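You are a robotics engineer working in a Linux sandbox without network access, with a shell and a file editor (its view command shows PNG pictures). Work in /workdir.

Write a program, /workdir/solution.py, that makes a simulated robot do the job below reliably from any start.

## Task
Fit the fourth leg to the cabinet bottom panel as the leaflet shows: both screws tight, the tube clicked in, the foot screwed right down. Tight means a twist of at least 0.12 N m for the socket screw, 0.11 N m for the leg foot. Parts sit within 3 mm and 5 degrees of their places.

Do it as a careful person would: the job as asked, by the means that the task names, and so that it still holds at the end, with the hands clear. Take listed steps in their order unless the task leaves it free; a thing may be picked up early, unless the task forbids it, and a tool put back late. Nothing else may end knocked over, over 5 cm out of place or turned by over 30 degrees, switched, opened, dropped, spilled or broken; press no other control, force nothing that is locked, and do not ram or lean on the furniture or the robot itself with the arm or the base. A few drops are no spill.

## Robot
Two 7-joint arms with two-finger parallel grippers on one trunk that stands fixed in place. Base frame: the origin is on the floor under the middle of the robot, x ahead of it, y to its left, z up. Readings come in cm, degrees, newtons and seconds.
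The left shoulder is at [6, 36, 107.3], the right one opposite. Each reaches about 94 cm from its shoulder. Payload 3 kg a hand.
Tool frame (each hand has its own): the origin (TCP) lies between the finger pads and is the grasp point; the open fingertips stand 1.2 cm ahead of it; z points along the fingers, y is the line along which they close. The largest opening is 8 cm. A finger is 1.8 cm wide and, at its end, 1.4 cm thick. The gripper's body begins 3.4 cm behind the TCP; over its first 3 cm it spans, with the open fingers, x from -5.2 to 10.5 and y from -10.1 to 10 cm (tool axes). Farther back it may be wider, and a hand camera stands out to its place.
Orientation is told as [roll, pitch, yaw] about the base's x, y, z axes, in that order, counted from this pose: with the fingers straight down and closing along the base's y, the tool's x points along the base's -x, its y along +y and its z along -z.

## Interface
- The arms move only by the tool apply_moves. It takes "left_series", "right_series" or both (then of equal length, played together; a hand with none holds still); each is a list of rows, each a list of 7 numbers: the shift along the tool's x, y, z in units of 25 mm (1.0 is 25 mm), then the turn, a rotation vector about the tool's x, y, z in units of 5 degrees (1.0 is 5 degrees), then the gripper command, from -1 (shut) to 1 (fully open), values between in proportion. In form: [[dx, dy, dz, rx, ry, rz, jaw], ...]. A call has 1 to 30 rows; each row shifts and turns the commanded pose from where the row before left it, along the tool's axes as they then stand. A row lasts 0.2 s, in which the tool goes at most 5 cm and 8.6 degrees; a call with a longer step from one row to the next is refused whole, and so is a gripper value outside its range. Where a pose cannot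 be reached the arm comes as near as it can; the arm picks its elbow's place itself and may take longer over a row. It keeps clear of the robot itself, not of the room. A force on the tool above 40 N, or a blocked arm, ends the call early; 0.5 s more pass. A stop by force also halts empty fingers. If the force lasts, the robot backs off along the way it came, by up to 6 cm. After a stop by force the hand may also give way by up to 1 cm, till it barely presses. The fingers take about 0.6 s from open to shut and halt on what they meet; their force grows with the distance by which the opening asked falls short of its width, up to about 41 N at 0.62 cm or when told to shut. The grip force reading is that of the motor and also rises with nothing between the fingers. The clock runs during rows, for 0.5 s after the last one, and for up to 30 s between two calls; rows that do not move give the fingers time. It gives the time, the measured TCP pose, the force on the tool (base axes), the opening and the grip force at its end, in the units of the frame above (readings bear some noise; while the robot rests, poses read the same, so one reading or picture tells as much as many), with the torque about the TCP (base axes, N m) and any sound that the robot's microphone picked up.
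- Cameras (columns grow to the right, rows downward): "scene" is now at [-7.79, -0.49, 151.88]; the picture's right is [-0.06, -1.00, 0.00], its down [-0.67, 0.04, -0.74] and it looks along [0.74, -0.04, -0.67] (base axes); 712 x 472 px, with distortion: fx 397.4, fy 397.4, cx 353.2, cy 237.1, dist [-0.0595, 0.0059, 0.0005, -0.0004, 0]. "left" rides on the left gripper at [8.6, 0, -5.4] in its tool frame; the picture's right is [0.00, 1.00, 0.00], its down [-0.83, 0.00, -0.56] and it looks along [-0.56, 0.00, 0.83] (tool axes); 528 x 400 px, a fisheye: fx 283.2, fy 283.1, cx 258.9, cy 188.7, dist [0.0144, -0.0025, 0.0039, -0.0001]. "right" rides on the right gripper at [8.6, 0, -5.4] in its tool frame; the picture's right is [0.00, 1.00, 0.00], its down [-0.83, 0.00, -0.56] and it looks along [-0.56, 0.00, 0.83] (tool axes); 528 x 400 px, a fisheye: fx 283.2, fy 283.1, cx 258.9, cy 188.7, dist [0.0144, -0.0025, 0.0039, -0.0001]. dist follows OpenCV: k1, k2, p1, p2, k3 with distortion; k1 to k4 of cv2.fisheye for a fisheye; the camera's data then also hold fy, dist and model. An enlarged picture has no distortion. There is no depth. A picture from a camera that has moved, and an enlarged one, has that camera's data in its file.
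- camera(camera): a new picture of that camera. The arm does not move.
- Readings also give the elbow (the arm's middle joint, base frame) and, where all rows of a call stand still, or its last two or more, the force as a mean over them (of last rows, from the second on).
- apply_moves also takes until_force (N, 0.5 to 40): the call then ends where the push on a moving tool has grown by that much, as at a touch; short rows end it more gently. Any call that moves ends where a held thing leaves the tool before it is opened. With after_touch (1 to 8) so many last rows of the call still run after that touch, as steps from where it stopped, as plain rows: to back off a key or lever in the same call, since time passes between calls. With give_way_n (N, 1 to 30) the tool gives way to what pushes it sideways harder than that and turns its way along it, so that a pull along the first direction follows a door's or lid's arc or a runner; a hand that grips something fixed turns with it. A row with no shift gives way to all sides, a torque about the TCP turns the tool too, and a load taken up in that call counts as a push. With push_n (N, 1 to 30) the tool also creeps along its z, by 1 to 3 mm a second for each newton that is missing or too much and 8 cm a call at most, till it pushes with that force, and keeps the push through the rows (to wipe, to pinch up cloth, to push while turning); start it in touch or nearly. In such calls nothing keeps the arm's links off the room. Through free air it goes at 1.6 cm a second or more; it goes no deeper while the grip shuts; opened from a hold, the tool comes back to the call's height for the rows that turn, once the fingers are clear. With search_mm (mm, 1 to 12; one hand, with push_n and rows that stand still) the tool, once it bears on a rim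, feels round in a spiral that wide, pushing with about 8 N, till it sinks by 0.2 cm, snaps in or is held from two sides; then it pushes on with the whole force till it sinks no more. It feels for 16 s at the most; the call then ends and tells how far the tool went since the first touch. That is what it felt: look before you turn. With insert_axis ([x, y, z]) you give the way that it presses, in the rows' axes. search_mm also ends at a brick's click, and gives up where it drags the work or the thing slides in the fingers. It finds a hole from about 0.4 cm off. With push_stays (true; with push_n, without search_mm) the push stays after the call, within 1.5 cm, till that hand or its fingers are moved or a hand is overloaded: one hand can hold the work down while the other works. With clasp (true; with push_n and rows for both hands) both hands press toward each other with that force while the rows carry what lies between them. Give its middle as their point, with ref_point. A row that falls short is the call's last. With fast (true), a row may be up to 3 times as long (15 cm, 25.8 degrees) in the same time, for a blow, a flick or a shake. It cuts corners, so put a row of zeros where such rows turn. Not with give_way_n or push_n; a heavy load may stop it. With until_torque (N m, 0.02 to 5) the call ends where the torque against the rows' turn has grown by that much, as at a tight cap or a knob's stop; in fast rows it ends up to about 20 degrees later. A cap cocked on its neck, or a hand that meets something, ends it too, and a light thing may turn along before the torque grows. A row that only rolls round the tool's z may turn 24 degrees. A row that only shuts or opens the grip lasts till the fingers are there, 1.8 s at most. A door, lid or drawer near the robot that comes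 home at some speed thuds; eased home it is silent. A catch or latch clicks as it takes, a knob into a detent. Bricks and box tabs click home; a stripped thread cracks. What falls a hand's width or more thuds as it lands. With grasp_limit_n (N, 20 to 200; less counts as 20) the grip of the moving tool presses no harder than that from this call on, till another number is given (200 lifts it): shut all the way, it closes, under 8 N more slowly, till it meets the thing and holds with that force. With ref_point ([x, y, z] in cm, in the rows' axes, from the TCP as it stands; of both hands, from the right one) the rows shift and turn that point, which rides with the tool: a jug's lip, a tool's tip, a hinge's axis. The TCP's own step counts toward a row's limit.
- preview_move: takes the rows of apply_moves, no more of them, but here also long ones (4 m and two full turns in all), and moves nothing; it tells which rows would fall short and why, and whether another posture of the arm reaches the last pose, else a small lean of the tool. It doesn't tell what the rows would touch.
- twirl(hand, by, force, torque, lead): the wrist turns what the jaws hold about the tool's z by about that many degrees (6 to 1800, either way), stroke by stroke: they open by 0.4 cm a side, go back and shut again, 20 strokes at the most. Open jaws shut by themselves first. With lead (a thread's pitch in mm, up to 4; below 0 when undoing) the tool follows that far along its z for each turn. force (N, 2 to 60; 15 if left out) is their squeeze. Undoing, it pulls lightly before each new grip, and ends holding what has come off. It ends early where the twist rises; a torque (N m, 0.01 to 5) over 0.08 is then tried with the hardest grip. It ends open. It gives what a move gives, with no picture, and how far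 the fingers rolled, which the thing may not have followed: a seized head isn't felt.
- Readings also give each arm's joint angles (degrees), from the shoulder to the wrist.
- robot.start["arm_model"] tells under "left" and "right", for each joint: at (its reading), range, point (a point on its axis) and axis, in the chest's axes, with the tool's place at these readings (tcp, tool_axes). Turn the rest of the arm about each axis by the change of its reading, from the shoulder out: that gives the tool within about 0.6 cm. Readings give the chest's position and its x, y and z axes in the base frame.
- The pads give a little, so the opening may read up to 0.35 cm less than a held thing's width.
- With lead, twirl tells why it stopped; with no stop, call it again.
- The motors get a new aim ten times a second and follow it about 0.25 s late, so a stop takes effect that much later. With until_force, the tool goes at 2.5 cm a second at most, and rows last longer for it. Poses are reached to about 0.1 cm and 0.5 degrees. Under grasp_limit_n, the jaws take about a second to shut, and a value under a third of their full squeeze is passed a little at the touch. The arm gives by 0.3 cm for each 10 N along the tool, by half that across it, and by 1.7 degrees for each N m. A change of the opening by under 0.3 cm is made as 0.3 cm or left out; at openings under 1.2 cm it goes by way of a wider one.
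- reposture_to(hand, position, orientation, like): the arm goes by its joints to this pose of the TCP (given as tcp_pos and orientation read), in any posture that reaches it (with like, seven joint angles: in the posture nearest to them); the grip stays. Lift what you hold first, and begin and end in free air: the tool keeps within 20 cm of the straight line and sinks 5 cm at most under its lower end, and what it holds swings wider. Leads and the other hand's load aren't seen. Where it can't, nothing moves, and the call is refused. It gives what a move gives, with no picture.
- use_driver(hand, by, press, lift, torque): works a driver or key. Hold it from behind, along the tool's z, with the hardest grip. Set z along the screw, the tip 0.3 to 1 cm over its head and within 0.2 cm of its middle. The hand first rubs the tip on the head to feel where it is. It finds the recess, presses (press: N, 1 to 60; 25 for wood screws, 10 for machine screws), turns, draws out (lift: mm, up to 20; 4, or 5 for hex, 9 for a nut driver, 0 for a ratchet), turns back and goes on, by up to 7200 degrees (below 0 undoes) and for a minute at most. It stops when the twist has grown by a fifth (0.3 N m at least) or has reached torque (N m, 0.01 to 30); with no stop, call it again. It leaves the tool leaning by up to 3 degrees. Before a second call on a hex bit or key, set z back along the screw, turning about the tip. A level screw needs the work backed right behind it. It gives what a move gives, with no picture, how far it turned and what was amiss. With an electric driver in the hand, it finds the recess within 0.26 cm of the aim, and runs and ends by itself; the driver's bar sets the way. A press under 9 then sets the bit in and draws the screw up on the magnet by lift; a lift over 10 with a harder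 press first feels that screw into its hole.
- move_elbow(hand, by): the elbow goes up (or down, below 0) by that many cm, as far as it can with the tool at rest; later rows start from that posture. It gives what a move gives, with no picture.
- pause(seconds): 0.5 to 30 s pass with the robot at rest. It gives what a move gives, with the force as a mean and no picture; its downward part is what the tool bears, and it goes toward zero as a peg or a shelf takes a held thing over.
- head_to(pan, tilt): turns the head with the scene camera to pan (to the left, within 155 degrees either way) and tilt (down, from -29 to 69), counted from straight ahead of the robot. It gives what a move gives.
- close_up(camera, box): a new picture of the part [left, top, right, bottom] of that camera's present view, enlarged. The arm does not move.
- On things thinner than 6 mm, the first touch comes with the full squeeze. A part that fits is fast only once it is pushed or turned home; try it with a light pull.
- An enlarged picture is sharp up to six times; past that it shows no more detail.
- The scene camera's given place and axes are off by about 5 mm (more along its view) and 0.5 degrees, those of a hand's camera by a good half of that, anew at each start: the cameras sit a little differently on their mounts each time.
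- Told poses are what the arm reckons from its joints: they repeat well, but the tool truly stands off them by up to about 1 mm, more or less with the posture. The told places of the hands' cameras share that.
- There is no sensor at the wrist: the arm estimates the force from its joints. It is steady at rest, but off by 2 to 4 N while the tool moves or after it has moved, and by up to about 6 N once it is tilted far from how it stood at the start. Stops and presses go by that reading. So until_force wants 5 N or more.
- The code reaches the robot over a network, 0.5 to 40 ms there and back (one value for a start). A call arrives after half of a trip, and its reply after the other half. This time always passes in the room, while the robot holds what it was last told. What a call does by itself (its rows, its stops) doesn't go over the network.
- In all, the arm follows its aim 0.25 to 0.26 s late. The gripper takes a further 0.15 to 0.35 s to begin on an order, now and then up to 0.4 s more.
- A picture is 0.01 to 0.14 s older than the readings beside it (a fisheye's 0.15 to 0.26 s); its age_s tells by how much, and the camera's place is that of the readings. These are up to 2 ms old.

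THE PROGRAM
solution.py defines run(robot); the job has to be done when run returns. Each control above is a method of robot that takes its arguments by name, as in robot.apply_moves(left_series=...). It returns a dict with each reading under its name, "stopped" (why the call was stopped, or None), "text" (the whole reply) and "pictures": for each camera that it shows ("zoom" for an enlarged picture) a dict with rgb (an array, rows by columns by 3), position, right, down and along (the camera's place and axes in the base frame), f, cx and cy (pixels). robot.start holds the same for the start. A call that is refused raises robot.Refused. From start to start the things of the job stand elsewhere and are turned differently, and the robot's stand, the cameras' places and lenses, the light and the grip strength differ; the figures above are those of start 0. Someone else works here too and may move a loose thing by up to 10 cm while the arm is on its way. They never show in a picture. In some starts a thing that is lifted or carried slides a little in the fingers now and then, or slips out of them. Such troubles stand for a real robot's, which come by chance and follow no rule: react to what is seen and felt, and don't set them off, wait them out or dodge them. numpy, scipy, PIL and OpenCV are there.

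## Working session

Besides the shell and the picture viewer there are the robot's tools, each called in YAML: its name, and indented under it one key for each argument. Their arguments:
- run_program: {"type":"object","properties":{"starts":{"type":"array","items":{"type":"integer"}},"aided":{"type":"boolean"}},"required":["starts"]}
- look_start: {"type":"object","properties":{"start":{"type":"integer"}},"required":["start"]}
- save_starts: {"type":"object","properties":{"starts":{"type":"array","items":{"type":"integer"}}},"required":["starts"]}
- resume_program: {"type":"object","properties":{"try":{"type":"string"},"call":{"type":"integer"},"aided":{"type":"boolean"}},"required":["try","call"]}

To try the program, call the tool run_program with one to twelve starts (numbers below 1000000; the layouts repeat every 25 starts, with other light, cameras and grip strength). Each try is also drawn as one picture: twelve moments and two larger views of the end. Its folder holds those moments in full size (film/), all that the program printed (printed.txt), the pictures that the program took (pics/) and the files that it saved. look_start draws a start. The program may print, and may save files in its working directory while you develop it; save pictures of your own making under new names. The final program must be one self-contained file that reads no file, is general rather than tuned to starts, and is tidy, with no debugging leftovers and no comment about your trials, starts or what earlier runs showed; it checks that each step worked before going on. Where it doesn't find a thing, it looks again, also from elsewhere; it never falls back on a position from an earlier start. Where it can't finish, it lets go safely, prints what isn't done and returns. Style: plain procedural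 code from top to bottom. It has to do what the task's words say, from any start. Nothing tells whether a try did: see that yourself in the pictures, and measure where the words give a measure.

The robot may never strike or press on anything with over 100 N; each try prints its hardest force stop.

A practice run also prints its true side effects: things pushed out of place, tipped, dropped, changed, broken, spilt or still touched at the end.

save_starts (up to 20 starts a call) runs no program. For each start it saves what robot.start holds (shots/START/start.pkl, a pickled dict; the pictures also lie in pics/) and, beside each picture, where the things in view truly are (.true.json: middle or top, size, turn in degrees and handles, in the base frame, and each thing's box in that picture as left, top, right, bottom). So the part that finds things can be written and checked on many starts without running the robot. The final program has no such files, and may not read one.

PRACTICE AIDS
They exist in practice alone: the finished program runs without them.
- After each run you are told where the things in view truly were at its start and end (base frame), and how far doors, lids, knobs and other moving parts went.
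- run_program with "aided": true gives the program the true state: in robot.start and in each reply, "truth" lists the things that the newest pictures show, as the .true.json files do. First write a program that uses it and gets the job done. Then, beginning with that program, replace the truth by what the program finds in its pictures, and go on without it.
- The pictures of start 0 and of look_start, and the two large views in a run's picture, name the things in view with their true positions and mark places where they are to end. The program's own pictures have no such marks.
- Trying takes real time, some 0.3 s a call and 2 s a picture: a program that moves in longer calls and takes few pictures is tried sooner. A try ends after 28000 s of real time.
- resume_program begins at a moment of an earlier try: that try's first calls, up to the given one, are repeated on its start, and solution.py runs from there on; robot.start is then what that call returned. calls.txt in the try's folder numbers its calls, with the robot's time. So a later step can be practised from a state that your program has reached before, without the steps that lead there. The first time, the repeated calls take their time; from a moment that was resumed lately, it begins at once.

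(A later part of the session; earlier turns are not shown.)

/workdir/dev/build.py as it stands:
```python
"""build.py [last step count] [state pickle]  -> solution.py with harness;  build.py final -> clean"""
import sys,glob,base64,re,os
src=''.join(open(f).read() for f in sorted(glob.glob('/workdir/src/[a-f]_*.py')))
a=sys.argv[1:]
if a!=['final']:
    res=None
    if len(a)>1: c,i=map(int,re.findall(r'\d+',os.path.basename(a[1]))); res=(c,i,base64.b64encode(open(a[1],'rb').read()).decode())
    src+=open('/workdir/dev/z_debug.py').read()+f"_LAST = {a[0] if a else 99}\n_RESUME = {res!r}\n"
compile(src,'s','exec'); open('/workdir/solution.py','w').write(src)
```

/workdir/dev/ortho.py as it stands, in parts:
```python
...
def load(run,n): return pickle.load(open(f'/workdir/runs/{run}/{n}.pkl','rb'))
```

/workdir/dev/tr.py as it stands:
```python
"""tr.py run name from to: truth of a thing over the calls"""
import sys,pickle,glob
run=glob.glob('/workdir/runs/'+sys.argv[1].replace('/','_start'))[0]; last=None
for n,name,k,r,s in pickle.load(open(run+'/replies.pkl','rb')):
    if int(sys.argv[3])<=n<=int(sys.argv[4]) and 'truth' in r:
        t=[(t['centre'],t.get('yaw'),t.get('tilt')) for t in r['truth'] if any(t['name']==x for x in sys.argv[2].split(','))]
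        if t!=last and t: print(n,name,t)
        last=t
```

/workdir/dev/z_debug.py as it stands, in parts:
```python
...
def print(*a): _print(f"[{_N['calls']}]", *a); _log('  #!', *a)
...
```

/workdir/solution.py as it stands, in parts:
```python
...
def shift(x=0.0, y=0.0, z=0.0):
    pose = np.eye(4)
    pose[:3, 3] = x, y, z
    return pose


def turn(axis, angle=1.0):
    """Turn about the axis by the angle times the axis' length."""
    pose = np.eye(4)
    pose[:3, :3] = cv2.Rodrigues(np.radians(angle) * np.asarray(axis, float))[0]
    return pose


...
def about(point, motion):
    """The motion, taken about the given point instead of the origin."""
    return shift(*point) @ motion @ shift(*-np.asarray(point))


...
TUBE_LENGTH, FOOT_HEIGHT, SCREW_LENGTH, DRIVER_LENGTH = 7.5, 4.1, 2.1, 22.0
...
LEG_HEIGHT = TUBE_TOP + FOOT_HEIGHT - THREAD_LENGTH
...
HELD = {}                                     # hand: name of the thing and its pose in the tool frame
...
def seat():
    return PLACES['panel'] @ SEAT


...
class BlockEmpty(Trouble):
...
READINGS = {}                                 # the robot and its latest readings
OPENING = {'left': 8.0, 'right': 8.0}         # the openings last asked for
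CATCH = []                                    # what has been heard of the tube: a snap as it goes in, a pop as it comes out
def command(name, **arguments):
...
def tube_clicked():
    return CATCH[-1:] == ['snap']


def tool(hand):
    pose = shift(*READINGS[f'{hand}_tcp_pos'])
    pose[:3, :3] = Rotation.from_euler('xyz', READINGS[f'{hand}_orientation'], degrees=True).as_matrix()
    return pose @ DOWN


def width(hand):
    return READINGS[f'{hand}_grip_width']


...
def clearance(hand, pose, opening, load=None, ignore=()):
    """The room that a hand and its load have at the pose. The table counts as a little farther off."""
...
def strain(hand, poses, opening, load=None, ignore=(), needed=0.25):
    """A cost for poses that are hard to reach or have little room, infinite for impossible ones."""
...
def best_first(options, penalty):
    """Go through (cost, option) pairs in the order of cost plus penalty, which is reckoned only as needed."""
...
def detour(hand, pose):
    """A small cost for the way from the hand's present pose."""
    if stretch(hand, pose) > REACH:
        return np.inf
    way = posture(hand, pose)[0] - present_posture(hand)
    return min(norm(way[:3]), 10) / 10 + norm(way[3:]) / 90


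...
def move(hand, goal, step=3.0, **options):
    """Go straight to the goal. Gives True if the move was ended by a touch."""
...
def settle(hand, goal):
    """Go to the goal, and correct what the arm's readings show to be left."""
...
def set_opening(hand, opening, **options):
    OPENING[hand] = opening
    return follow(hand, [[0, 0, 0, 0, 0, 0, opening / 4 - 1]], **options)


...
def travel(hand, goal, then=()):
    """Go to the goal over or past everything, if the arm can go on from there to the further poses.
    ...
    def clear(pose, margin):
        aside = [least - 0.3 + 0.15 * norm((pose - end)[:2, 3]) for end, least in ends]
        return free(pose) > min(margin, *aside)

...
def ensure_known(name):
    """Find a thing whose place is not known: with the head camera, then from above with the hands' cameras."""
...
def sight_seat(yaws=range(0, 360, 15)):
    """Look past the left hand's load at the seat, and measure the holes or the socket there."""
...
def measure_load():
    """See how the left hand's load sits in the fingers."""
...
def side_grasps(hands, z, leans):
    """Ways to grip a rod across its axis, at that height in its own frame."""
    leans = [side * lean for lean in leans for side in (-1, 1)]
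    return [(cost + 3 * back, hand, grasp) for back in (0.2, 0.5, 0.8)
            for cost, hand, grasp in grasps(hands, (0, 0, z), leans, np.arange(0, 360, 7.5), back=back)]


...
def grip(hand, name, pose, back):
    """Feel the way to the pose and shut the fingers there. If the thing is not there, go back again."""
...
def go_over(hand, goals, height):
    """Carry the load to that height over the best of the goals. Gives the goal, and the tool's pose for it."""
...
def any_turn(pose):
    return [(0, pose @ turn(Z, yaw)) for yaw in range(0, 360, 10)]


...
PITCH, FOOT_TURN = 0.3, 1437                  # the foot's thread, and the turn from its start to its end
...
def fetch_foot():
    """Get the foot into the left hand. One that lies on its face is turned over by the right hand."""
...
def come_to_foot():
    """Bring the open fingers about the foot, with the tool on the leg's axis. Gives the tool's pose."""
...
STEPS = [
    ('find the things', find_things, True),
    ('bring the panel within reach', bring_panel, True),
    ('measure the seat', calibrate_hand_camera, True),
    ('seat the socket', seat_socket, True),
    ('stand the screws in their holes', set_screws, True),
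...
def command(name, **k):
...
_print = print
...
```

```bash
cd /workdir; grep -h "press_home" runs/054_*/log.txt | cut -c1-175; cat dev/raw.py; python3 - <<'E'
import pickle
for run,lo,hi in (('054_start173',276,290),('054_start173',330,333),('055_start173',333,340)):
  for n,name,k,r,_ in pickle.load(open(f'runs/{run}/replies.pkl','rb')):
    if lo<=n<=hi and 'left_tcp_pos' in r:
        print(n,name,{a:b for a,b in k.items() if 'series' not in a},r['left_tcp_pos'],r['left_force'],(r.get('stopped') or '')[:330],r.get('heard'),[t['centre'] for t in r.get('truth',[]) if t['name']=='leg tube'])
E
```

```text
285 t390 click_tube>press_home  L [72.81 12.32 82.06] [  0   0 -58] F[-1  2  2] w3.31 j[ -6   6  47 -42] |stopped: stopped in row 10 (left hand): the force on the tool changed
280 t386 click_tube>press_home  L [77.31 11.03 82.49] [ 1  0 30] F[-6  0  3] w3.3 j[114  67  74  26] |stopped: stopped in row 17 (left hand): the force on the tool changed by 
309 t433 click_tube>press_home  L [75.65  5.62 80.83] [  0   1 -93] F[-9  2 21] w3.28 j[-10  10  55 -74] |heard: snap
314 t452 click_tube>press_home  L [80.64 43.09 82.13] [   1    0 -123] F[-4  1  0] w3.21 j[  23  -24   55 -117] |stopped: stopped in row 17 (left hand): the force on the tool 
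316 t455 click_tube>press_home  L [80.54 43.92 81.79] [  1   1 -89] F[-2 -1  5] w3.31 j[ 14 -15  53 -88] |stopped: stopped in row 16 (left hand): the force on the tool changed
377 t712 click_tube>press_home  L [72.39  4.64 83.78] [  1   7 -56] F[-1  0  2] w3.16 j[  6 -10  62 -25] |stopped: stopped in row 19 (left hand): the force on the tool changed
289 t400 click_tube>press_home  L [73.01  8.08 81.3 ] [  0   0 -60] F[-8  2 26] w3.34 j[-16  16  49 -46] |heard: snap
318 t449 click_tube>press_home  L [81.05 41.89 82.29] [  0   0 -89] F[-2  1  3] w3.3 j[ 10 -10  54 -88] |stopped: stopped in row 15 (left hand): the force on the tool changed 
283 t364 click_tube>press_home  L [74.41 16.85 82.36] [  0   0 -64] F[0 1 2] w3.31 j[-10  10  47 -54] |stopped: stopped in row 12 (left hand): the force on the tool changed by
296 t425 click_tube>press_home  L [75.07 18.14 82.69] [  0  -1 -90] F[-4  2  0] w3.21 j[ -5   7  47 -80] |stopped: stopped in row 17 (left hand): the force on the tool changed
292 t429 click_tube>press_home  L [73.51 12.99 82.47] [  1   0 -56] F[-1  0  3] w3.32 j[  2  -2  47 -36] |stopped: stopped in row 14 (left hand): the force on the tool changed
283 t410 click_tube>press_home  L [74.    5.03 81.74] [  0   0 -94] F[ 0 -3  1] w3.28 j[ 14 -15  53 -62] |stopped: stopped in row 17 (left hand): the force on the tool changed
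"""raw.py run from to [names]: readings and truth"""
import sys,pickle,glob
run=glob.glob('/workdir/runs/'+sys.argv[1].replace('/','_start'))[0]
names=sys.argv[4].split(',') if len(sys.argv)>4 else []
h=sys.argv[5] if len(sys.argv)>5 else 'left'
for n,name,k,r,s in pickle.load(open(run+'/replies.pkl','rb')):
    if int(sys.argv[2])<=n<=int(sys.argv[3]) and name!='preview_move':
        print(n,name,{a:b for a,b in k.items() if 'series' not in a},r[h+'_tcp_pos'],r[h+'_force'],r[h+'_moment'],r[h+'_grip_width'],'|',(r.get('stopped') or '')[:150],'|',r.get('heard'),[(t['centre'],t.get('yaw'),t.get('tilt')) for t in r.get('truth',[]) if t['name'] in names])
278 apply_moves {} [73.93, 5.31, 86.64] [0.6, 0.3, -0.2]  None [[74.0, 5.7, 84.7]]
279 apply_moves {} [73.92, 5.02, 85.21] [-1.1, 1.6, -0.1]  None [[73.9, 5.4, 83.2]]
280 apply_moves {} [74.0, 5.25, 85.06] [-1.2, 1.2, -0.9]  None [[74.0, 5.6, 83.1]]
281 apply_moves {} [73.99, 5.16, 85.01] [-0.8, 1.2, -1.4]  None [[74.0, 5.5, 83.1]]
282 apply_moves {'until_force': 10} [73.95, 5.1, 82.22] [-0.7, -0.8, 4.7]  None [[74.0, 5.5, 80.3]]
283 apply_moves {'until_force': 25.3} [74.0, 5.03, 81.74] [0.5, -2.6, 0.8] stopped in row 17 (left hand): the force on the tool changed by as much as was asked; the commanded pose now lies on the row's line, as far along as the tool got snap [[74.0, 5.4, 80.2]]
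284 apply_moves {} [73.97, 5.13, 81.72] [0.7, -0.8, 0.4]  None [[74.0, 5.4, 80.2]]
285 apply_moves {} [73.94, 5.18, 87.65] [0.0, -0.6, -2.0]  None [[74.0, 5.4, 80.2]]
287 apply_moves {} [39.95, 54.84, 104.19] [0.9, 1.1, 0.8]  None [[74.0, 5.4, 80.2]]
289 apply_moves {} [39.92, 54.85, 104.17] [-0.2, 0.9, 0.4]  None [[74.0, 5.4, 80.2]]
290 pause {'seconds': 0.5} [39.94, 54.84, 104.14] [-0.3, 0.8, 0.0]  None [[74.0, 5.4, 80.2]]
330 apply_moves {} [74.06, 5.35, 88.7] [0.2, 0.2, 0.5]  None [[74.0, 5.4, 80.2]]
331 apply_moves {'until_force': 6} [74.07, 5.38, 87.34] [-0.5, 0.2, 3.1] stopped in row 11 (left hand): the force on the tool changed by as much as was asked; the commanded pose now lies on the row's line, as far along as the tool got pop [[74.0, 5.5, 80.3]]
332 apply_moves {} [74.05, 5.4, 87.2] [0.5, 1.1, 1.2]  None [[74.0, 5.5, 80.3]]
333 apply_moves {} [74.01, 5.42, 87.21] [-0.4, 0.4, 0.6]  None [[74.0, 5.5, 80.3]]
333 apply_moves {} [74.03, 5.37, 87.26] [-0.5, 0.3, 0.9]  None [[74.0, 5.5, 80.3]]
334 apply_moves {} [74.04, 5.39, 87.26] [-0.4, 0.5, 0.9]  None [[74.0, 5.5, 80.3]]
335 apply_moves {} [73.99, 5.49, 89.56] [-0.4, 0.9, 0.1]  None [[74.0, 5.5, 80.3]]
336 apply_moves {'grasp_limit_n': 20} [73.96, 5.48, 89.7] [0.0, 0.7, 0.8]  None [[74.0, 5.5, 80.3]]
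337 apply_moves {'until_force': 8} [74.09, 5.44, 88.72] [-0.3, 1.2, 2.2] stopped in row 12 (left hand): the force on the tool changed by as much as was asked; the commanded pose now lies on the row's line, as far along as the tool got None [[74.0, 5.4, 80.3]]
338 apply_moves {'until_force': 27.8} [74.14, 5.42, 88.63] [0.8, 1.2, 3.5] stopped in row 20 (left hand): the force on the tool changed by as much as was asked; the commanded pose now lies on the row's line, as far along as the tool got None [[74.1, 5.4, 80.1]]
339 apply_moves {} [73.84, 5.43, 89.61] [0.3, 1.6, -0.5]  None [[74.1, 5.4, 80.1]]
340 apply_moves {} [73.88, 5.43, 89.66] [-0.2, 1.7, 0.0]  None [[74.1, 5.4, 80.1]]
```

```bash
cd /workdir; python3 - <<'E'
import pickle,glob
for run in sorted(glob.glob('runs/05[0-4]_*')):
  try: R=pickle.load(open(f'{run}/replies.pkl','rb'))
  except Exception: continue
  if not any('pop' in x[3].get('heard','') for x in R): continue
  print(run)
  for i,(n,name,k,r,_) in enumerate(R):
    if any(s in r.get('heard','') for s in ('pop','snap')):
      for (n,name,k,r,_) in R[i-1:i+2]:
        if 'left_tcp_pos' in r: print('  ',n,name,{a:b for a,b in k.items() if 'series' not in a},r['left_tcp_pos'],r['left_force'],r['left_grip_width'],(r.get('stopped') or '')[:30],r.get('heard'),[(t['centre'],t['yaw'],t['tilt']) for t in r.get('truth',[]) if t['name'] in('leg tube','leg foot')])
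      print()
E
```

```text
runs/052_start155
   653 apply_moves {} [73.6, 19.78, 89.11] [0.3, 1.5, -1.5] 5.05  None [([73.6, 19.7, 80.2], -35.0, 0), ([73.6, 19.8, 86.8], 156.0, 1)]
   654 apply_moves {'until_force': 6} [73.71, 19.72, 87.68] [-0.9, 1.3, -0.7] 5.05 stopped in row 13 (left hand): pop [([73.7, 19.8, 80.2], -35.0, 0), ([73.7, 19.7, 85.4], 156.0, 0)]
   655 apply_moves {} [73.71, 19.72, 87.68] [-0.8, 1.4, -0.4] 6.26  snap [([73.7, 19.8, 80.1], -35.0, 0), ([73.7, 19.8, 85.4], 156.0, 0)]

   654 apply_moves {'until_force': 6} [73.71, 19.72, 87.68] [-0.9, 1.3, -0.7] 5.05 stopped in row 13 (left hand): pop [([73.7, 19.8, 80.2], -35.0, 0), ([73.7, 19.7, 85.4], 156.0, 0)]
   655 apply_moves {} [73.71, 19.72, 87.68] [-0.8, 1.4, -0.4] 6.26  snap [([73.7, 19.8, 80.1], -35.0, 0), ([73.7, 19.8, 85.4], 156.0, 0)]
   656 apply_moves {} [73.67, 19.77, 87.23] [-0.7, 0.0, -1.3] 6.26  None [([73.7, 19.8, 80.1], -35.0, 0), ([73.7, 19.8, 85.4], 156.0, 0)]

runs/053_start155
   435 apply_moves {} [39.92, 54.9, 104.05] [1.2, 0.4, -1.5] 6.18  pop [([70.6, 22.0, 80.3], -37.0, 0), ([70.6, 22.0, 85.5], 13.0, 0)]

runs/054_start167
   316 apply_moves {'until_force': 10} [72.01, 6.15, 84.05] [-0.3, -0.8, 1.9] 3.16 stopped in row 15 (left hand): None [([71.5, 6.7, 80.3], -46.0, 3), ([64.7, -39.2, 75.8], 25.0, 60)]
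   317 apply_moves {'push_n': 10, 'search_mm': 3, 'insert_axis': [np.float64(-0.06801529066524804), np.float64(0.03829891362556123), np.float64(0.9969489021262944)]} [71.53, 6.16, 83.9] [0.6, -0.6, -0.9] 3.16 stopped in row 2 (left hand):  snap [([71.0, 6.8, 80.2], -43.0, 1), ([64.7, -39.2, 75.8], 25.0, 60)]
   318 apply_moves {} [71.52, 6.37, 84.98] [1.1, 1.5, -12.3] 3.16  None [([71.0, 7.0, 81.2], -43.0, 2), ([64.7, -39.2, 75.8], 25.0, 60)]

   335 apply_moves {} [72.45, 5.4, 85.26] [0.9, 1.5, -12.5] 3.16  None [([71.9, 6.2, 81.2], -44.0, 2), ([64.7, -39.2, 75.8], 25.0, 60)]
   336 apply_moves {} [72.42, 5.34, 90.36] [0.2, 1.1, -0.4] 3.16  pop [([71.8, 6.0, 86.3], -44.0, 4), ([64.7, -39.2, 75.8], 25.0, 60)]

   376 apply_moves {'until_force': 10} [72.49, 4.66, 83.89] [-0.3, -0.2, 0.0] 3.16 stopped in row 18 (left hand): None [([71.8, 5.5, 80.3], -40.0, 1), ([64.7, -39.2, 75.8], 25.0, 60)]
   377 apply_moves {'until_force': 30.0} [72.39, 4.64, 83.78] [-1.3, -0.5, 1.8] 3.16 stopped in row 19 (left hand): snap [([71.7, 5.5, 80.2], -40.0, 0), ([64.7, -39.2, 75.8], 25.0, 60)]
   378 apply_moves {} [72.36, 4.64, 83.78] [1.2, 1.0, -0.6] 5.16  None [([71.7, 5.5, 80.2], -40.0, 0), ([64.7, -39.2, 75.8], 25.0, 60)]

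runs/054_start171
   295 apply_moves {'push_n': 10, 'search_mm': 3, 'insert_axis': [np.float64(0.027921638723569), np.float64(-0.0069785384095720025), np.float64(0.9995857552469707)]} [75.07, 18.05, 82.82] [-0.4, 1.8, -0.2] 3.21 stopped in row 2 (left hand):  None [([75.1, 18.0, 80.3], -76.0, 1), ([62.0, -18.1, 75.9], -64.0, 60)]
   296 apply_moves {'until_force': 30.2} [75.07, 18.14, 82.69] [-3.5, 2.5, 0.5] 3.21 stopped in row 17 (left hand): snap [([75.1, 18.1, 80.2], -76.0, 0), ([62.0, -18.1, 75.9], -64.0, 60)]
   297 apply_moves {} [75.06, 18.14, 82.68] [0.2, 1.5, -2.5] 5.21  None [([75.1, 18.1, 80.2], -76.0, 0), ([62.0, -18.1, 75.9], -64.0, 60)]

   329 apply_moves {} [75.07, 18.0, 88.69] [1.4, -0.2, -2.5] 5.08  None [([75.1, 18.1, 80.2], -76.0, 0), ([75.1, 18.1, 86.8], -32.0, 2)]
   330 apply_moves {'until_force': 6} [75.02, 18.06, 87.27] [0.8, 0.7, -0.7] 5.06 stopped in row 11 (left hand): pop [([75.1, 18.1, 80.2], -76.0, 0), ([75.0, 18.2, 85.4], -32.0, 1)]
   331 apply_moves {} [75.01, 18.06, 87.27] [0.6, 0.4, -0.6] 6.16  snap [([75.1, 18.1, 80.2], -76.0, 0), ([75.1, 18.1, 85.4], -32.0, 0)]

   330 apply_moves {'until_force': 6} [75.02, 18.06, 87.27] [0.8, 0.7, -0.7] 5.06 stopped in row 11 (left hand): pop [([75.1, 18.1, 80.2], -76.0, 0), ([75.0, 18.2, 85.4], -32.0, 1)]
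   331 apply_moves {} [75.01, 18.06, 87.27] [0.6, 0.4, -0.6] 6.16  snap [([75.1, 18.1, 80.2], -76.0, 0), ([75.1, 18.1, 85.4], -32.0, 0)]
   332 apply_moves {} [75.1, 17.97, 87.21] [1.7, -0.2, -0.6] 6.16  None [([75.1, 18.1, 80.2], -76.0, 0), ([75.1, 18.1, 85.4], -32.0, 0)]

   333 twirl {'hand': 'left', 'by': 800, 'force': 20, 'lead': 3.0} [75.06, 18.02, 86.58] [1.7, 1.5, -0.9] 6.51  None [([75.1, 18.1, 80.2], -76.0, 0), ([75.1, 18.1, 84.7], -113.0, 0)]
   334 twirl {'hand': 'left', 'by': 582.0, 'force': 20, 'lead': 3.0} [74.97, 18.04, 86.24] [0.3, 0.3, -0.7] 5.13 it has come off its thread and pop [([75.0, 18.1, 80.2], -93.0, 0), ([75.0, 18.1, 84.3], 122.0, 0)]
   335 twirl {'hand': 'left', 'by': 97.0, 'force': 20, 'lead': 3.0} [75.04, 18.02, 86.2] [1.3, 0.0, -1.4] 6.49  snap [([75.0, 18.1, 80.2], -153.0, 0), ([75.0, 18.1, 84.3], 24.0, 0)]

   334 twirl {'hand': 'left', 'by': 582.0, 'force': 20, 'lead': 3.0} [74.97, 18.04, 86.24] [0.3, 0.3, -0.7] 5.13 it has come off its thread and pop [([75.0, 18.1, 80.2], -93.0, 0), ([75.0, 18.1, 84.3], 122.0, 0)]
   335 twirl {'hand': 'left', 'by': 97.0, 'force': 20, 'lead': 3.0} [75.04, 18.02, 86.2] [1.3, 0.0, -1.4] 6.49  snap [([75.0, 18.1, 80.2], -153.0, 0), ([75.0, 18.1, 84.3], 24.0, 0)]
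   336 apply_moves {} [75.04, 18.02, 86.2] [1.4, 0.0, -1.5] 5.9  None [([75.0, 18.1, 80.2], -153.0, 0), ([75.0, 18.1, 84.3], 24.0, 0)]

runs/054_start173
   282 apply_moves {'until_force': 10} [73.95, 5.1, 82.22] [-0.7, -0.8, 4.7] 3.28  None [([74.0, 5.5, 80.3], -84.0, 0), ([60.7, -30.3, 76.0], -143.0, 0)]
   283 apply_moves {'until_force': 25.3} [74.0, 5.03, 81.74] [0.5, -2.6, 0.8] 3.28 stopped in row 17 (left hand): snap [([74.0, 5.4, 80.2], -84.0, 0), ([60.7, -30.3, 76.0], -143.0, 0)]
   284 apply_moves {} [73.97, 5.13, 81.72] [0.7, -0.8, 0.4] 5.17  None [([74.0, 5.4, 80.2], -84.0, 0), ([60.7, -30.3, 76.0], -143.0, 0)]

   330 apply_moves {} [74.06, 5.35, 88.7] [0.2, 0.2, 0.5] 5.11  None [([74.0, 5.4, 80.2], -84.0, 0), ([74.1, 5.4, 86.9], -164.0, 1)]
   331 apply_moves {'until_force': 6} [74.07, 5.38, 87.34] [-0.5, 0.2, 3.1] 5.11 stopped in row 11 (left hand): pop [([74.0, 5.5, 80.3], -84.0, 0), ([74.1, 5.4, 85.5], -163.0, 0)]
   332 apply_moves {} [74.05, 5.4, 87.2] [0.5, 1.1, 1.2] 6.22  None [([74.0, 5.5, 80.3], -84.0, 0), ([74.0, 5.5, 85.5], -163.0, 0)]
```

```bash
cd /workdir; python3 dev/build.py 11 runs/054_start173/state_332_10.pkl && cat >> solution.py <<'E'
_CATCH += ['pop']
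_ph = press_home
def press_home():
    _ph(); CATCH.append('snap')
E
```

```text
(no output)
```

resume_program:
  try: "054_start173"
  call: 332
  aided: true

```text
start 173: the program ran to its end; ended at 2039 s after 727 calls; force stops 0; side effects: none; picture: runs/056_start173/film.png
truly, at the start (base frame, cm): cabinet bottom panel middle [82.0, 18.2, 80.1], turned -85.0 degrees; leg socket middle [69.0, -16.0, 77.8], turned -90.0 degrees; socket screw middle [76.8, -7.4, 77.2], turned 107.0 degrees; socket screw middle [78.3, -12.2, 77.2], turned 107.0 degrees; leg tube middle [78.8, -24.5, 75.7], turned -146.0 degrees; leg foot middle [60.7, -30.3, 76.0], turned -143.0 degrees; leg parts block middle [69.0, -22.0, 75.5], turned -90.0 degrees; cross screwdriver middle [60.1, 28.7, 75.5], turned -95.0 degrees; electric cross screwdriver middle [89.4, -19.0, 89.9], turned -90.0 degrees; way bar (green end pushed in: it drives in; red: o middle [88.9, -19.0, 84.8], slid to 0.5 (shut -0.5, open 0.5); screw block middle [77.5, -9.8, 75.5], turned -73.0 degrees; electric cross screwdriver shaft middle [89.5, -19.0, 79.5], turned to 0.0 degrees (shut 0.0, open 360.0); tool block middle [89.5, -19.0, 77.5], turned -90.0 degrees
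truly, at the end (base frame, cm): cabinet bottom panel middle [82.0, 18.1, 80.1], turned -85.0 degrees; leg socket middle [74.0, 5.4, 76.7], turned -85.0 degrees; socket screw middle [73.8, 8.7, 75.7], turned 138.0 degrees; leg tube middle [74.1, 5.4, 80.3], turned 55.0 degrees; leg foot middle [74.1, 5.4, 85.1], turned -91.0 degrees; cross screwdriver middle [60.1, 28.7, 75.5], turned -95.0 degrees
truly, parts that move: way bar (green end pushed in: it drives in; red: o slides from -5 (shut) to 5 (open) mm: 5 at the start, 5 to 5 on the way, 5 at the end; electric cross screwdriver shaft turns from 0 (shut) to 360 (open) degrees: 0 at the start, -7425.6 to 0 on the way, -7425.6 at the end
[506] Trouble: the foot is not screwed right down
[689] Trouble: the foot is not screwed right down
[873] Trouble: the foot is not screwed right down
[1057] Trouble: the foot is not screwed right down
[1059] Not done: screw the foot down
```

```bash
cd /workdir; grep "#\|heard\|twirl" runs/056_start173/log.txt | grep -v outline | cut -c1-170 | head -70; python3 dev/tr.py 056/173 "leg foot,leg tube" 333 400 | cut -c1-170 | head -30
```

```text
#STEP screw the foot down call 332
  # shown -14 count 0
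342 t538 screw_foot twirl L [74.    5.39 87.11] [   0    0 -172] F[0 0 1] w6.53 j[  28  -26   59 -135] |fingers rolled: 800.0
343 t577 screw_foot twirl L [73.94  5.43 87.04] [  0   1 146] F[-1  0  2] w6.53 j[  34  -32   60 -174] |fingers rolled: 582.0
  # twist 14.0 -0.090 1396.5
  # twist 14.0 0.090 1410.7
  # twist 13.2 0.000 1424.7
  # twist 6.1 0.000 1431.2
  # twist 2.9 0.000 1433.8
  # twist 2.5 0.030 1436.8
  # twist 2.5 -0.090 1439.4
  # twist 2.5 0.110 1442.3
  # twist 2.5 0.020 1444.8
  # twist 2.5 0.000 1447.3
  # twist 14.0 0.010 1461.2
  # twist 14.0 0.000 1475.4
  # twist 14.0 0.000 1489.5
  # twist 14.0 -0.010 1504.1
  # twist 14.0 0.000 1518.2
  # twist 14.0 0.000 1532.3
  # twist 14.0 -0.010 1546.1
  # twist 14.0 0.050 1560.0
  # twist 14.0 0.030 1574.4
  # twist 14.0 0.000 1588.3
  # twist 14.0 -0.020 1602.1
  # twist 14.0 -0.010 1616.4
  # twist 14.0 0.010 1630.3
  # twist 14.0 0.000 1644.1
  # twist 14.0 -0.010 1657.6
  # twist 14.0 0.110 1672.0
  # twist 14.0 0.000 1686.1
  # twist 14.0 -0.180 1700.1
  # twist 14.0 -0.010 1714.0
  # twist 14.0 0.000 1727.8
  # twist 14.0 -0.020 1742.4
  # twist 14.0 -0.010 1756.8
  # twist 14.0 0.010 1770.9
  # twist 14.0 0.020 1784.8
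  # twist 14.0 0.020 1798.6
  # twist 14.0 0.000 1812.2
  # twist 14.0 0.220 1826.3
  # twist 14.0 -0.040 1840.1
  # twist 14.0 0.000 1853.8
  # twist 14.0 0.020 1867.5
  #! Trouble: the foot is not screwed right down
  # seat [74.04  5.4  75.9 ] -85.31 socket err [ 0.04 -0.    0.05] tilt 0.0/0 yaw -0.3
  # shown 94 count 1867
526 t940 screw_foot twirl L [73.95  5.44 87.03] [  0   1 174] F[-1  0  0] w6.53 j[  31  -29   59 -148] |fingers rolled: 800.0
527 t968 screw_foot twirl L [73.94  5.46 87.09] [  0   1 146] F[ 0  1 -1] w6.53 j[  35  -32   60 -175] |fingers rolled: 388.0
  # twist 14.0 0.010 1295.3
  # twist 14.0 -0.030 1309.3
  # twist 14.0 -0.010 1323.5
  # twist 14.0 0.000 1338.1
  # twist 14.0 -0.010 1352.1
  # twist 14.0 -0.140 1366.2
  # twist 14.0 0.000 1380.4
  # twist 14.0 0.020 1394.6
  # twist 14.0 0.010 1408.5
  # twist 14.0 0.070 1422.7
  # twist 14.0 0.010 1436.9
  # twist 14.0 0.000 1450.6
  # twist 14.0 0.020 1464.7
  # twist 14.0 0.000 1478.9
  # twist 14.0 0.010 1493.1
  # twist 14.0 0.080 1507.3
  # twist 14.0 0.050 1521.8
  # twist 14.0 0.000 1536.3
  # twist 14.0 -0.150 1550.6
  # twist 14.0 0.160 1564.4
  # twist 14.0 0.010 1578.8
333 apply_moves [([74.0, 5.5, 80.3], -84.0, 0), ([74.0, 5.5, 85.5], -163.0, 0)]
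337 apply_moves [([74.0, 5.5, 80.3], -84.0, 0), ([74.1, 5.4, 85.5], -163.0, 0)]
338 apply_moves [([74.0, 5.4, 80.2], -84.0, 0), ([74.0, 5.4, 85.4], -163.0, 0)]
339 apply_moves [([74.1, 5.4, 80.1], -84.0, 0), ([74.1, 5.4, 85.4], -163.0, 0)]
342 twirl [([74.0, 5.4, 80.1], -76.0, 0), ([74.0, 5.4, 85.3], 116.0, 0)]
343 twirl [([74.0, 5.5, 80.1], 106.0, 0), ([74.0, 5.5, 85.2], -106.0, 0)]
349 apply_moves [([74.1, 5.4, 80.3], 92.0, 0), ([74.1, 5.4, 85.4], -120.0, 0)]
352 apply_moves [([74.0, 5.4, 80.3], 92.0, 0), ([74.0, 5.5, 85.4], -120.0, 0)]
353 apply_moves [([74.1, 5.5, 80.3], 78.0, 1), ([74.1, 5.5, 85.4], -134.0, 1)]
354 apply_moves [([74.0, 5.5, 80.3], 77.0, 0), ([74.0, 5.5, 85.4], -135.0, 0)]
356 apply_moves [([74.0, 5.4, 80.3], 77.0, 0), ([74.0, 5.4, 85.4], -135.0, 0)]
357 apply_moves [([74.0, 5.4, 80.3], 64.0, 0), ([74.0, 5.4, 85.4], -149.0, 0)]
361 apply_moves [([74.1, 5.4, 80.3], 57.0, 0), ([74.0, 5.4, 85.4], -155.0, 0)]
362 apply_moves [([74.1, 5.4, 80.3], 57.0, 0), ([74.1, 5.4, 85.4], -155.0, 0)]
365 apply_moves [([74.0, 5.4, 80.3], 54.0, 0), ([74.0, 5.4, 85.4], -158.0, 0)]
369 apply_moves [([74.0, 5.5, 80.3], 52.0, 0), ([74.1, 5.5, 85.4], -161.0, 0)]
370 apply_moves [([74.0, 5.5, 80.3], 52.0, 0), ([74.0, 5.5, 85.4], -161.0, 0)]
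372 apply_moves [([74.0, 5.4, 80.3], 52.0, 1), ([74.1, 5.4, 85.4], -161.0, 1)]
373 apply_moves [([74.0, 5.4, 80.3], 49.0, 0), ([74.0, 5.4, 85.4], -163.0, 0)]
376 apply_moves [([74.0, 5.4, 80.3], 49.0, 0), ([74.1, 5.4, 85.4], -163.0, 0)]
377 apply_moves [([74.0, 5.4, 80.3], 46.0, 0), ([73.9, 5.4, 85.4], -166.0, 0)]
378 apply_moves [([74.0, 5.4, 80.3], 46.0, 0), ([74.0, 5.4, 85.4], -166.0, 0)]
380 apply_moves [([74.0, 5.4, 80.3], 46.0, 0), ([74.1, 5.4, 85.4], -166.0, 0)]
381 apply_moves [([74.0, 5.4, 80.3], 44.0, 0), ([74.0, 5.4, 85.4], -169.0, 0)]
385 apply_moves [([74.0, 5.4, 80.3], 41.0, 0), ([74.0, 5.4, 85.4], -171.0, 0)]
386 apply_moves [([74.0, 5.5, 80.3], 41.0, 0), ([74.0, 5.5, 85.4], -171.0, 0)]
388 apply_moves [([74.1, 5.5, 80.3], 41.0, 0), ([74.1, 5.4, 85.4], -171.0, 0)]
389 apply_moves [([74.0, 5.4, 80.3], 27.0, 0), ([74.1, 5.4, 85.4], 175.0, 0)]
390 apply_moves [([74.0, 5.4, 80.3], 27.0, 0), ([74.0, 5.4, 85.4], 175.0, 0)]
392 apply_moves [([74.0, 5.4, 80.3], 27.0, 0), ([74.0, 5.5, 85.4], 175.0, 0)]
```

```bash
cd /workdir; python3 dev/build.py 11 runs/054_start173/state_332_10.pkl && cat >> solution.py <<'E'
_CATCH += ['pop']
def _exp():
    pose = come_to_foot()
    set_opening('left', 0, grasp_limit_n=200)
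    for up in (0, 0.3, 0.6, 1.0, 1.6):
        move('left', shift(z=up) @ pose, step=0.3)
        move('left', shift(z=-0.3) @ pose, step=0.15, until_force=8)
        press_home()
        _print(up, CATCH, READINGS['left_tcp_pos'], READINGS['left_force'])
        if tube_clicked(): break
    set_opening('left', 7)
STEPS[10] = STEPS[10][0], _exp, True
E
```

```text
(no output)
```

resume_program:
  try: "054_start173"
  call: 332
  aided: true

```text
start 173: the program ran to its end; ended at 506 s after 20 calls; force stops 0; side effects: none; picture: runs/057_start173/film.png
truly, at the start (base frame, cm): cabinet bottom panel middle [82.0, 18.2, 80.1], turned -85.0 degrees; leg socket middle [69.0, -16.0, 77.8], turned -90.0 degrees; socket screw middle [76.8, -7.4, 77.2], turned 107.0 degrees; socket screw middle [78.3, -12.2, 77.2], turned 107.0 degrees; leg tube middle [78.8, -24.5, 75.7], turned -146.0 degrees; leg foot middle [60.7, -30.3, 76.0], turned -143.0 degrees; leg parts block middle [69.0, -22.0, 75.5], turned -90.0 degrees; cross screwdriver middle [60.1, 28.7, 75.5], turned -95.0 degrees; electric cross screwdriver middle [89.4, -19.0, 89.9], turned -90.0 degrees; way bar (green end pushed in: it drives in; red: o middle [88.9, -19.0, 84.8], slid to 0.5 (shut -0.5, open 0.5); screw block middle [77.5, -9.8, 75.5], turned -73.0 degrees; electric cross screwdriver shaft middle [89.5, -19.0, 79.5], turned to 0.0 degrees (shut 0.0, open 360.0); tool block middle [89.5, -19.0, 77.5], turned -90.0 degrees
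truly, at the end (base frame, cm): cabinet bottom panel middle [82.0, 18.1, 80.1], turned -85.0 degrees; leg socket middle [74.0, 5.4, 76.7], turned -85.0 degrees; socket screw middle [73.8, 8.7, 75.7], turned 137.0 degrees; leg tube middle [74.0, 5.5, 80.1], turned -84.0 degrees; leg foot middle [74.0, 5.5, 85.4], turned -163.0 degrees; cross screwdriver middle [60.1, 28.7, 75.5], turned -95.0 degrees
truly, parts that move: way bar (green end pushed in: it drives in; red: o slides from -5 (shut) to 5 (open) mm: 5 at the start, 5 to 5 on the way, 5 at the end; electric cross screwdriver shaft turns from 0 (shut) to 360 (open) degrees: 0 at the start, -7425.6 to 0 on the way, -7425.6 at the end
0 ['snap', 'pop'] [74.07, 5.41, 87.12] [-1.0, 0.6, 2.4]
0.3 ['snap', 'pop'] [74.1, 5.34, 87.09] [-0.9, 0.3, 3.3]
0.6 ['snap', 'pop'] [74.05, 5.29, 87.07] [-0.6, 1.4, 0.7]
1.0 ['snap', 'pop'] [74.1, 5.34, 87.05] [-0.6, 0.2, 1.2]
1.6 ['snap', 'pop'] [74.09, 5.42, 87.04] [-0.9, -0.5, 1.9]
[352] The leg is fitted.
```

```bash
cd /workdir; r=$(ls -d runs/* | tail -1); echo $r; python3 - <<E
import pickle
for n,name,k,r,_ in pickle.load(open('$r/replies.pkl','rb'))[:22]:
    if 'left_tcp_pos' in r:
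        print(n,name,{a:b for a,b in k.items() if 'series' not in a},r['left_tcp_pos'],r['left_force'],(r.get('stopped') or '')[:18],r.get('heard'),[(t['centre'],t['tilt']) for t in r.get('truth',[]) if t['name'] in('leg tube','leg foot')])
E
```

```text
runs/057_start173
333 apply_moves {} [74.03, 5.37, 87.26] [-0.5, 0.3, 0.9]  None [([74.0, 5.5, 80.3], 0), ([74.0, 5.5, 85.5], 0)]
334 apply_moves {'grasp_limit_n': 200} [74.04, 5.39, 87.24] [-0.3, 0.6, 1.0]  None [([74.0, 5.5, 80.3], 0), ([74.0, 5.5, 85.5], 0)]
335 apply_moves {} [74.06, 5.45, 87.25] [-0.4, -0.3, 3.0]  None [([74.0, 5.5, 80.3], 0), ([74.0, 5.5, 85.5], 0)]
336 apply_moves {'until_force': 8} [74.02, 5.38, 87.26] [-0.3, -0.6, 7.8]  None [([74.0, 5.5, 80.3], 0), ([74.0, 5.4, 85.5], 0)]
337 apply_moves {'until_force': 22.2} [74.07, 5.41, 87.12] [-1.0, 0.6, 2.4] stopped in row 9 ( None [([74.0, 5.5, 80.2], 0), ([74.1, 5.5, 85.4], 0)]
338 apply_moves {} [73.97, 5.41, 87.4] [1.8, 0.5, 0.1]  None [([74.0, 5.4, 80.4], 0), ([74.0, 5.5, 85.7], 0)]
339 apply_moves {'until_force': 8} [74.06, 5.37, 87.24] [-0.8, 1.8, 5.9]  None [([74.0, 5.4, 80.3], 0), ([74.1, 5.4, 85.5], 0)]
340 apply_moves {'until_force': 24.1} [74.1, 5.34, 87.09] [-0.9, 0.3, 3.3] stopped in row 16  None [([74.0, 5.4, 80.2], 1), ([74.1, 5.4, 85.4], 1)]
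341 apply_moves {} [74.04, 5.52, 87.71] [0.9, 0.1, -1.8]  None [([74.0, 5.5, 80.8], 1), ([74.0, 5.6, 86.0], 1)]
342 apply_moves {'until_force': 8} [73.96, 5.4, 87.2] [0.1, 1.8, 4.5]  None [([74.0, 5.4, 80.3], 0), ([74.0, 5.4, 85.5], 0)]
343 apply_moves {'until_force': 25.5} [74.05, 5.29, 87.07] [-0.6, 1.4, 0.7] stopped in row 11  None [([74.0, 5.4, 80.2], 0), ([74.0, 5.4, 85.4], 0)]
344 apply_moves {} [73.99, 5.52, 88.14] [0.6, -0.5, -0.8]  None [([74.0, 5.5, 81.2], 1), ([74.0, 5.6, 86.4], 1)]
345 apply_moves {'until_force': 8} [74.1, 5.41, 87.18] [-2.3, 1.0, 6.3]  None [([74.1, 5.4, 80.3], 1), ([74.1, 5.5, 85.5], 1)]
346 apply_moves {'until_force': 23.7} [74.1, 5.34, 87.05] [-0.6, 0.2, 1.2] stopped in row 11  None [([74.1, 5.4, 80.2], 0), ([74.1, 5.4, 85.4], 0)]
347 apply_moves {} [74.03, 5.46, 88.72] [-1.6, -0.3, -0.4]  None [([74.0, 5.5, 81.8], 1), ([74.0, 5.5, 87.0], 1)]
348 apply_moves {'until_force': 8} [74.02, 5.44, 87.15] [0.2, 0.1, 4.9]  None [([74.0, 5.5, 80.3], 0), ([74.0, 5.5, 85.5], 1)]
349 apply_moves {'until_force': 25.1} [74.09, 5.42, 87.04] [-0.9, -0.5, 1.9] stopped in row 11  None [([74.0, 5.5, 80.2], 1), ([74.1, 5.5, 85.4], 1)]
350 apply_moves {} [73.95, 5.42, 87.02] [-1.5, 0.0, 0.6]  None [([74.0, 5.5, 80.1], 0), ([74.0, 5.5, 85.4], 0)]
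352 apply_moves {} [39.86, 55.02, 104.03] [-0.9, -1.9, -0.2]  None [([74.0, 5.5, 80.1], 0), ([74.0, 5.5, 85.4], 0)]
```

```bash
cd /workdir; python3 - <<'E'
import pickle,glob
for run in sorted(glob.glob('runs/05[24]_*')):
  try: R=pickle.load(open(f'{run}/replies.pkl','rb'))
  except Exception: continue
  for i,(n,name,k,r,_) in enumerate(R):
    if name=='twirl' and 'pop' in r.get('heard',''): print(r['stopped'])
    if k.get('until_force')==6 and 5<r.get('left_grip_width',0)<5.2 and r['left_tcp_pos'][2]>86 and 'left_series' in k:
        p=R[i-1][3]; T=lambda r:[(t['centre'],t['tilt']) for t in r.get('truth',[]) if t['name'] in('leg tube','leg foot')]
        print(run[5:],p['left_tcp_pos'],T(p),r['left_tcp_pos'],(r['stopped'] or '')[8:17],r['left_force'],r.get('heard',''),T(r))
E
python3 dev/build.py 11 runs/054_start173/state_285_9.pkl && cat >> solution.py <<'E'
def _T(r): return [(t['centre'], t['tilt'], t['yaw']) for t in r.get('truth', []) if t['name'] in ('leg tube', 'leg foot')]
def _exp():
    ensure_known('panel'); fetch_foot(); sight_seat(); measure_load()
    goal = seat() @ shift(z=LEG_HEIGHT - FOOT_HEIGHT + FOOT_TURN * PITCH / 360)
    goal, pose = go_over('left', any_turn(goal), 2.9)
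    rng = np.random.default_rng(1)
    for i in range(14):
        dz = (0.3, 0.2, 0.45)[i % 3]
        off = rng.normal(0, 0.05, 2) * (i > 0); tl = rng.normal(0, 1.2, 2) * (i > 0)
        aim = shift(*off) @ about(goal[:3, 3], turn([*tl, 0])) @ pose
        settle('left', shift(z=1.4) @ aim)
        t = move('left', shift(z=dz) @ aim, step=0.15, until_force=6); a = _T(READINGS); z = tool('left')[2, 3] - pose[2, 3]
        set_opening('left', 6.2); command('pause', seconds=1); b = _T(READINGS)
        settle('left', pose)
        r = command('twirl', hand='left', by=70, force=20, lead=3); c = _T(r)
        _print(i, dz, off, tl, t, '%.2f' % z, a[1], '->', b, '->', c[1], CATCH)
        if not tube_clicked(): break
        r = command('twirl', hand='left', by=-400, force=20, lead=-3)
        _print('   ', r['stopped'][:40] if r['stopped'] else None, r['fingers rolled'], width('left'), _T(r), CATCH)
        if not tube_clicked() or width('left') > 5.4: break
        OPENING['left'] = 0
        move('left', shift(z=2) @ tool('left'), step=0.5)
        measure_load()
        goal, pose = go_over('left', any_turn(goal), 2.9)
    HELD.clear()
STEPS[9] = STEPS[9][0], _exp, True
_LAST = 10
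E
```

```text
052_start155 [73.82, 19.73, 88.6] [([73.7, 19.6, 80.2], 0), ([73.8, 19.7, 86.3], 0)] [73.73, 19.62, 87.69] in row 8  [-1.2, 2.0, 0.3]  [([73.7, 19.6, 80.2], 0), ([73.7, 19.6, 85.4], 0)]
052_start155 [73.6, 19.78, 89.11] [([73.6, 19.7, 80.2], 0), ([73.6, 19.8, 86.8], 1)] [73.71, 19.72, 87.68] in row 13 [-0.9, 1.3, -0.7] pop [([73.7, 19.8, 80.2], 0), ([73.7, 19.7, 85.4], 0)]
054_start162 [72.98, 12.28, 88.67] [([72.8, 12.4, 80.2], 0), ([72.8, 12.4, 86.8], 1)] [72.93, 12.24, 87.2] in row 12 [-1.4, 0.3, -0.7]  [([72.8, 12.4, 80.2], 0), ([72.8, 12.3, 85.4], 0)]
054_start163 [77.2, 11.02, 88.58] [([77.1, 11.0, 80.2], 0), ([77.1, 11.0, 86.8], 1)] [77.17, 10.99, 87.18] in row 12 [-0.5, 0.3, 0.2]  [([77.1, 11.0, 80.2], 0), ([77.1, 11.0, 85.4], 0)]
054_start164 [75.62, 5.64, 88.65] [([75.6, 5.6, 80.2], 0), ([75.6, 5.7, 86.8], 1)] [75.62, 5.63, 87.23] in row 12 [-1.7, 0.8, -1.0]  [([75.6, 5.7, 80.2], 0), ([75.6, 5.6, 85.4], 0)]
054_start165 [80.87, 43.38, 88.67] [([80.8, 43.4, 80.2], 0), ([80.9, 43.5, 86.9], 0)] [80.81, 43.31, 87.17] in row 12 [0.9, 0.0, -1.3]  [([80.8, 43.4, 80.2], 0), ([80.8, 43.4, 85.4], 0)]
054_start167 [71.82, 5.51, 88.66] [([71.7, 5.5, 80.2], 0), ([71.7, 5.5, 86.8], 0)] [71.81, 5.48, 87.22] in row 11 [1.4, 1.8, 0.2]  [([71.7, 5.5, 80.2], 0), ([71.7, 5.5, 85.4], 0)]
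054_start168 [72.95, 8.26, 88.77] [([73.0, 8.2, 80.2], 0), ([73.0, 8.3, 86.9], 0)] [72.9, 8.22, 87.26] in row 12 [2.2, 0.7, -0.3]  [([73.0, 8.3, 80.2], 0), ([73.0, 8.3, 85.4], 0)]
054_start169 [80.97, 42.17, 88.82] [([81.1, 42.2, 80.2], 0), ([81.0, 42.2, 86.9], 3)] [81.01, 42.12, 87.3] in row 14 [0.1, 0.2, -0.2]  [([81.1, 42.2, 80.2], 0), ([81.1, 42.2, 85.4], 0)]
054_start171 [75.07, 18.0, 88.69] [([75.1, 18.1, 80.2], 0), ([75.1, 18.1, 86.8], 2)] [75.02, 18.06, 87.27] in row 11 [0.8, 0.7, -0.7] pop [([75.1, 18.1, 80.2], 0), ([75.0, 18.2, 85.4], 1)]
it has come off its thread and is still held
054_start172 [73.64, 12.92, 88.63] [([73.5, 13.0, 80.2], 0), ([73.5, 13.0, 86.8], 1)] [73.62, 12.92, 87.18] in row 13 [0.2, -0.9, 1.4]  [([73.5, 13.0, 80.2], 0), ([73.5, 13.0, 85.4], 0)]
054_start173 [74.06, 5.35, 88.7] [([74.0, 5.4, 80.2], 0), ([74.1, 5.4, 86.9], 1)] [74.07, 5.38, 87.34] in row 11 [-0.5, 0.2, 3.1] pop [([74.0, 5.5, 80.3], 0), ([74.1, 5.4, 85.5], 0)]
```

resume_program:
  try: "054_start173"
  call: 285
  aided: true

```text
start 173: the program ran to its end; ended at 539 s after 69 calls; force stops 0; side effects: none; picture: runs/058_start173/film.png
truly, at the start (base frame, cm): cabinet bottom panel middle [82.0, 18.2, 80.1], turned -85.0 degrees; leg socket middle [69.0, -16.0, 77.8], turned -90.0 degrees; socket screw middle [76.8, -7.4, 77.2], turned 107.0 degrees; socket screw middle [78.3, -12.2, 77.2], turned 107.0 degrees; leg tube middle [78.8, -24.5, 75.7], turned -146.0 degrees; leg foot middle [60.7, -30.3, 76.0], turned -143.0 degrees; leg parts block middle [69.0, -22.0, 75.5], turned -90.0 degrees; cross screwdriver middle [60.1, 28.7, 75.5], turned -95.0 degrees; electric cross screwdriver middle [89.4, -19.0, 89.9], turned -90.0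 degrees; way bar (green end pushed in: it drives in; red: o middle [88.9, -19.0, 84.8], slid to 0.5 (shut -0.5, open 0.5); screw block middle [77.5, -9.8, 75.5], turned -73.0 degrees; electric cross screwdriver shaft middle [89.5, -19.0, 79.5], turned to 0.0 degrees (shut 0.0, open 360.0); tool block middle [89.5, -19.0, 77.5], turned -90.0 degrees
truly, at the end (base frame, cm): cabinet bottom panel middle [81.0, 19.9, 80.1], turned -89.0 degrees; leg socket middle [72.1, 7.8, 76.7], turned -89.0 degrees; socket screw middle [72.2, 4.5, 75.7], turned 149.0 degrees; socket screw middle [72.1, 11.1, 75.7], turned 133.0 degrees; leg tube middle [63.0, 13.3, 76.0], turned -159.0 degrees; leg foot middle [61.2, 18.2, 76.5], turned 14.0 degrees; cross screwdriver middle [60.1, 28.6, 75.5], turned -99.0 degrees
truly, parts that move: way bar (green end pushed in: it drives in; red: o slides from -5 (shut) to 5 (open) mm: 5 at the start, 5 to 5 on the way, 5 at the end; electric cross screwdriver shaft turns from 0 (shut) to 360 (open) degrees: 0 at the start, -7425.6 to 0 on the way, -7425.6 at the end
0 0.3 [0. 0.] [ 0. -0.] False 0.32 ([74.1, 5.5, 85.7], 1, -143.0) -> [([74.0, 5.4, 80.2], 0, -84.0), ([74.0, 5.4, 85.4], 0, -143.0)] -> ([74.0, 5.4, 85.3], 0, 147.0) ['snap']
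    it has come off its thread and is still  -240.0 5.14 [([74.0, 5.4, 80.2], 0, -84.0), ([74.0, 5.5, 86.0], 1, 27.0)] ['snap']
1 0.2 [0.05 0.02] [-0.64  0.7 ] False 0.22 ([74.1, 5.5, 85.6], 2, -24.0) -> [([74.0, 5.4, 80.2], 0, -84.0), ([74.0, 5.4, 85.4], 0, -23.0)] -> ([74.0, 5.4, 85.3], 0, -93.0) ['snap']
    it has come off its thread and is still  -159.0 5.12 [([74.1, 5.3, 80.3], 1, -68.0), ([74.2, 5.4, 85.5], 1, 53.0)] ['snap', 'pop']
[354] The leg is fitted.
```

```bash
cd /workdir; python3 dev/build.py 11 runs/054_start173/state_332_10.pkl && cat >> solution.py <<'E'
_CATCH += ['pop']
def _T(r): return [(t['centre'], t['tilt'], t['yaw']) for t in r.get('truth', []) if t['name'] in ('leg tube', 'leg foot')]
def _exp():
    move('left', shift(z=6) @ tool('left'))
    sight_seat()
    options = [(cost + detour(hand, seat() @ g), (hand, seat() @ g)) for z in (4.2, 4.7, 5.2) for cost, hand, g in side_grasps(['left'], z, (55, 62))]
    def pen(o):
        hand, pose = o
        return strain(hand, [pose @ shift(z=-b) for b in (0, 3, 7)], 6.4)
    for cost, (hand, pose) in itertools.islice(best_first(options, pen), 8):
        _print(cost, hand, pose[:3, 3], pose[:3, 2], pose[:3, 0], clearance(hand, pose, 6.4))
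        OPENING[hand] = 6.4
        if travel(hand, pose @ shift(z=-7), then=[pose]): break
    grip(hand, 'tube', pose, 3)
    _print(_T(READINGS), CATCH)
    press_home()
    _print(_T(READINGS), CATCH, READINGS['left_force'])
    set_opening(hand, 6.4)
    _print(_T(READINGS), CATCH)
    move(hand, pose @ shift(z=-7))
STEPS[10] = STEPS[10][0], _exp, True
E
```

```text
(no output)
```

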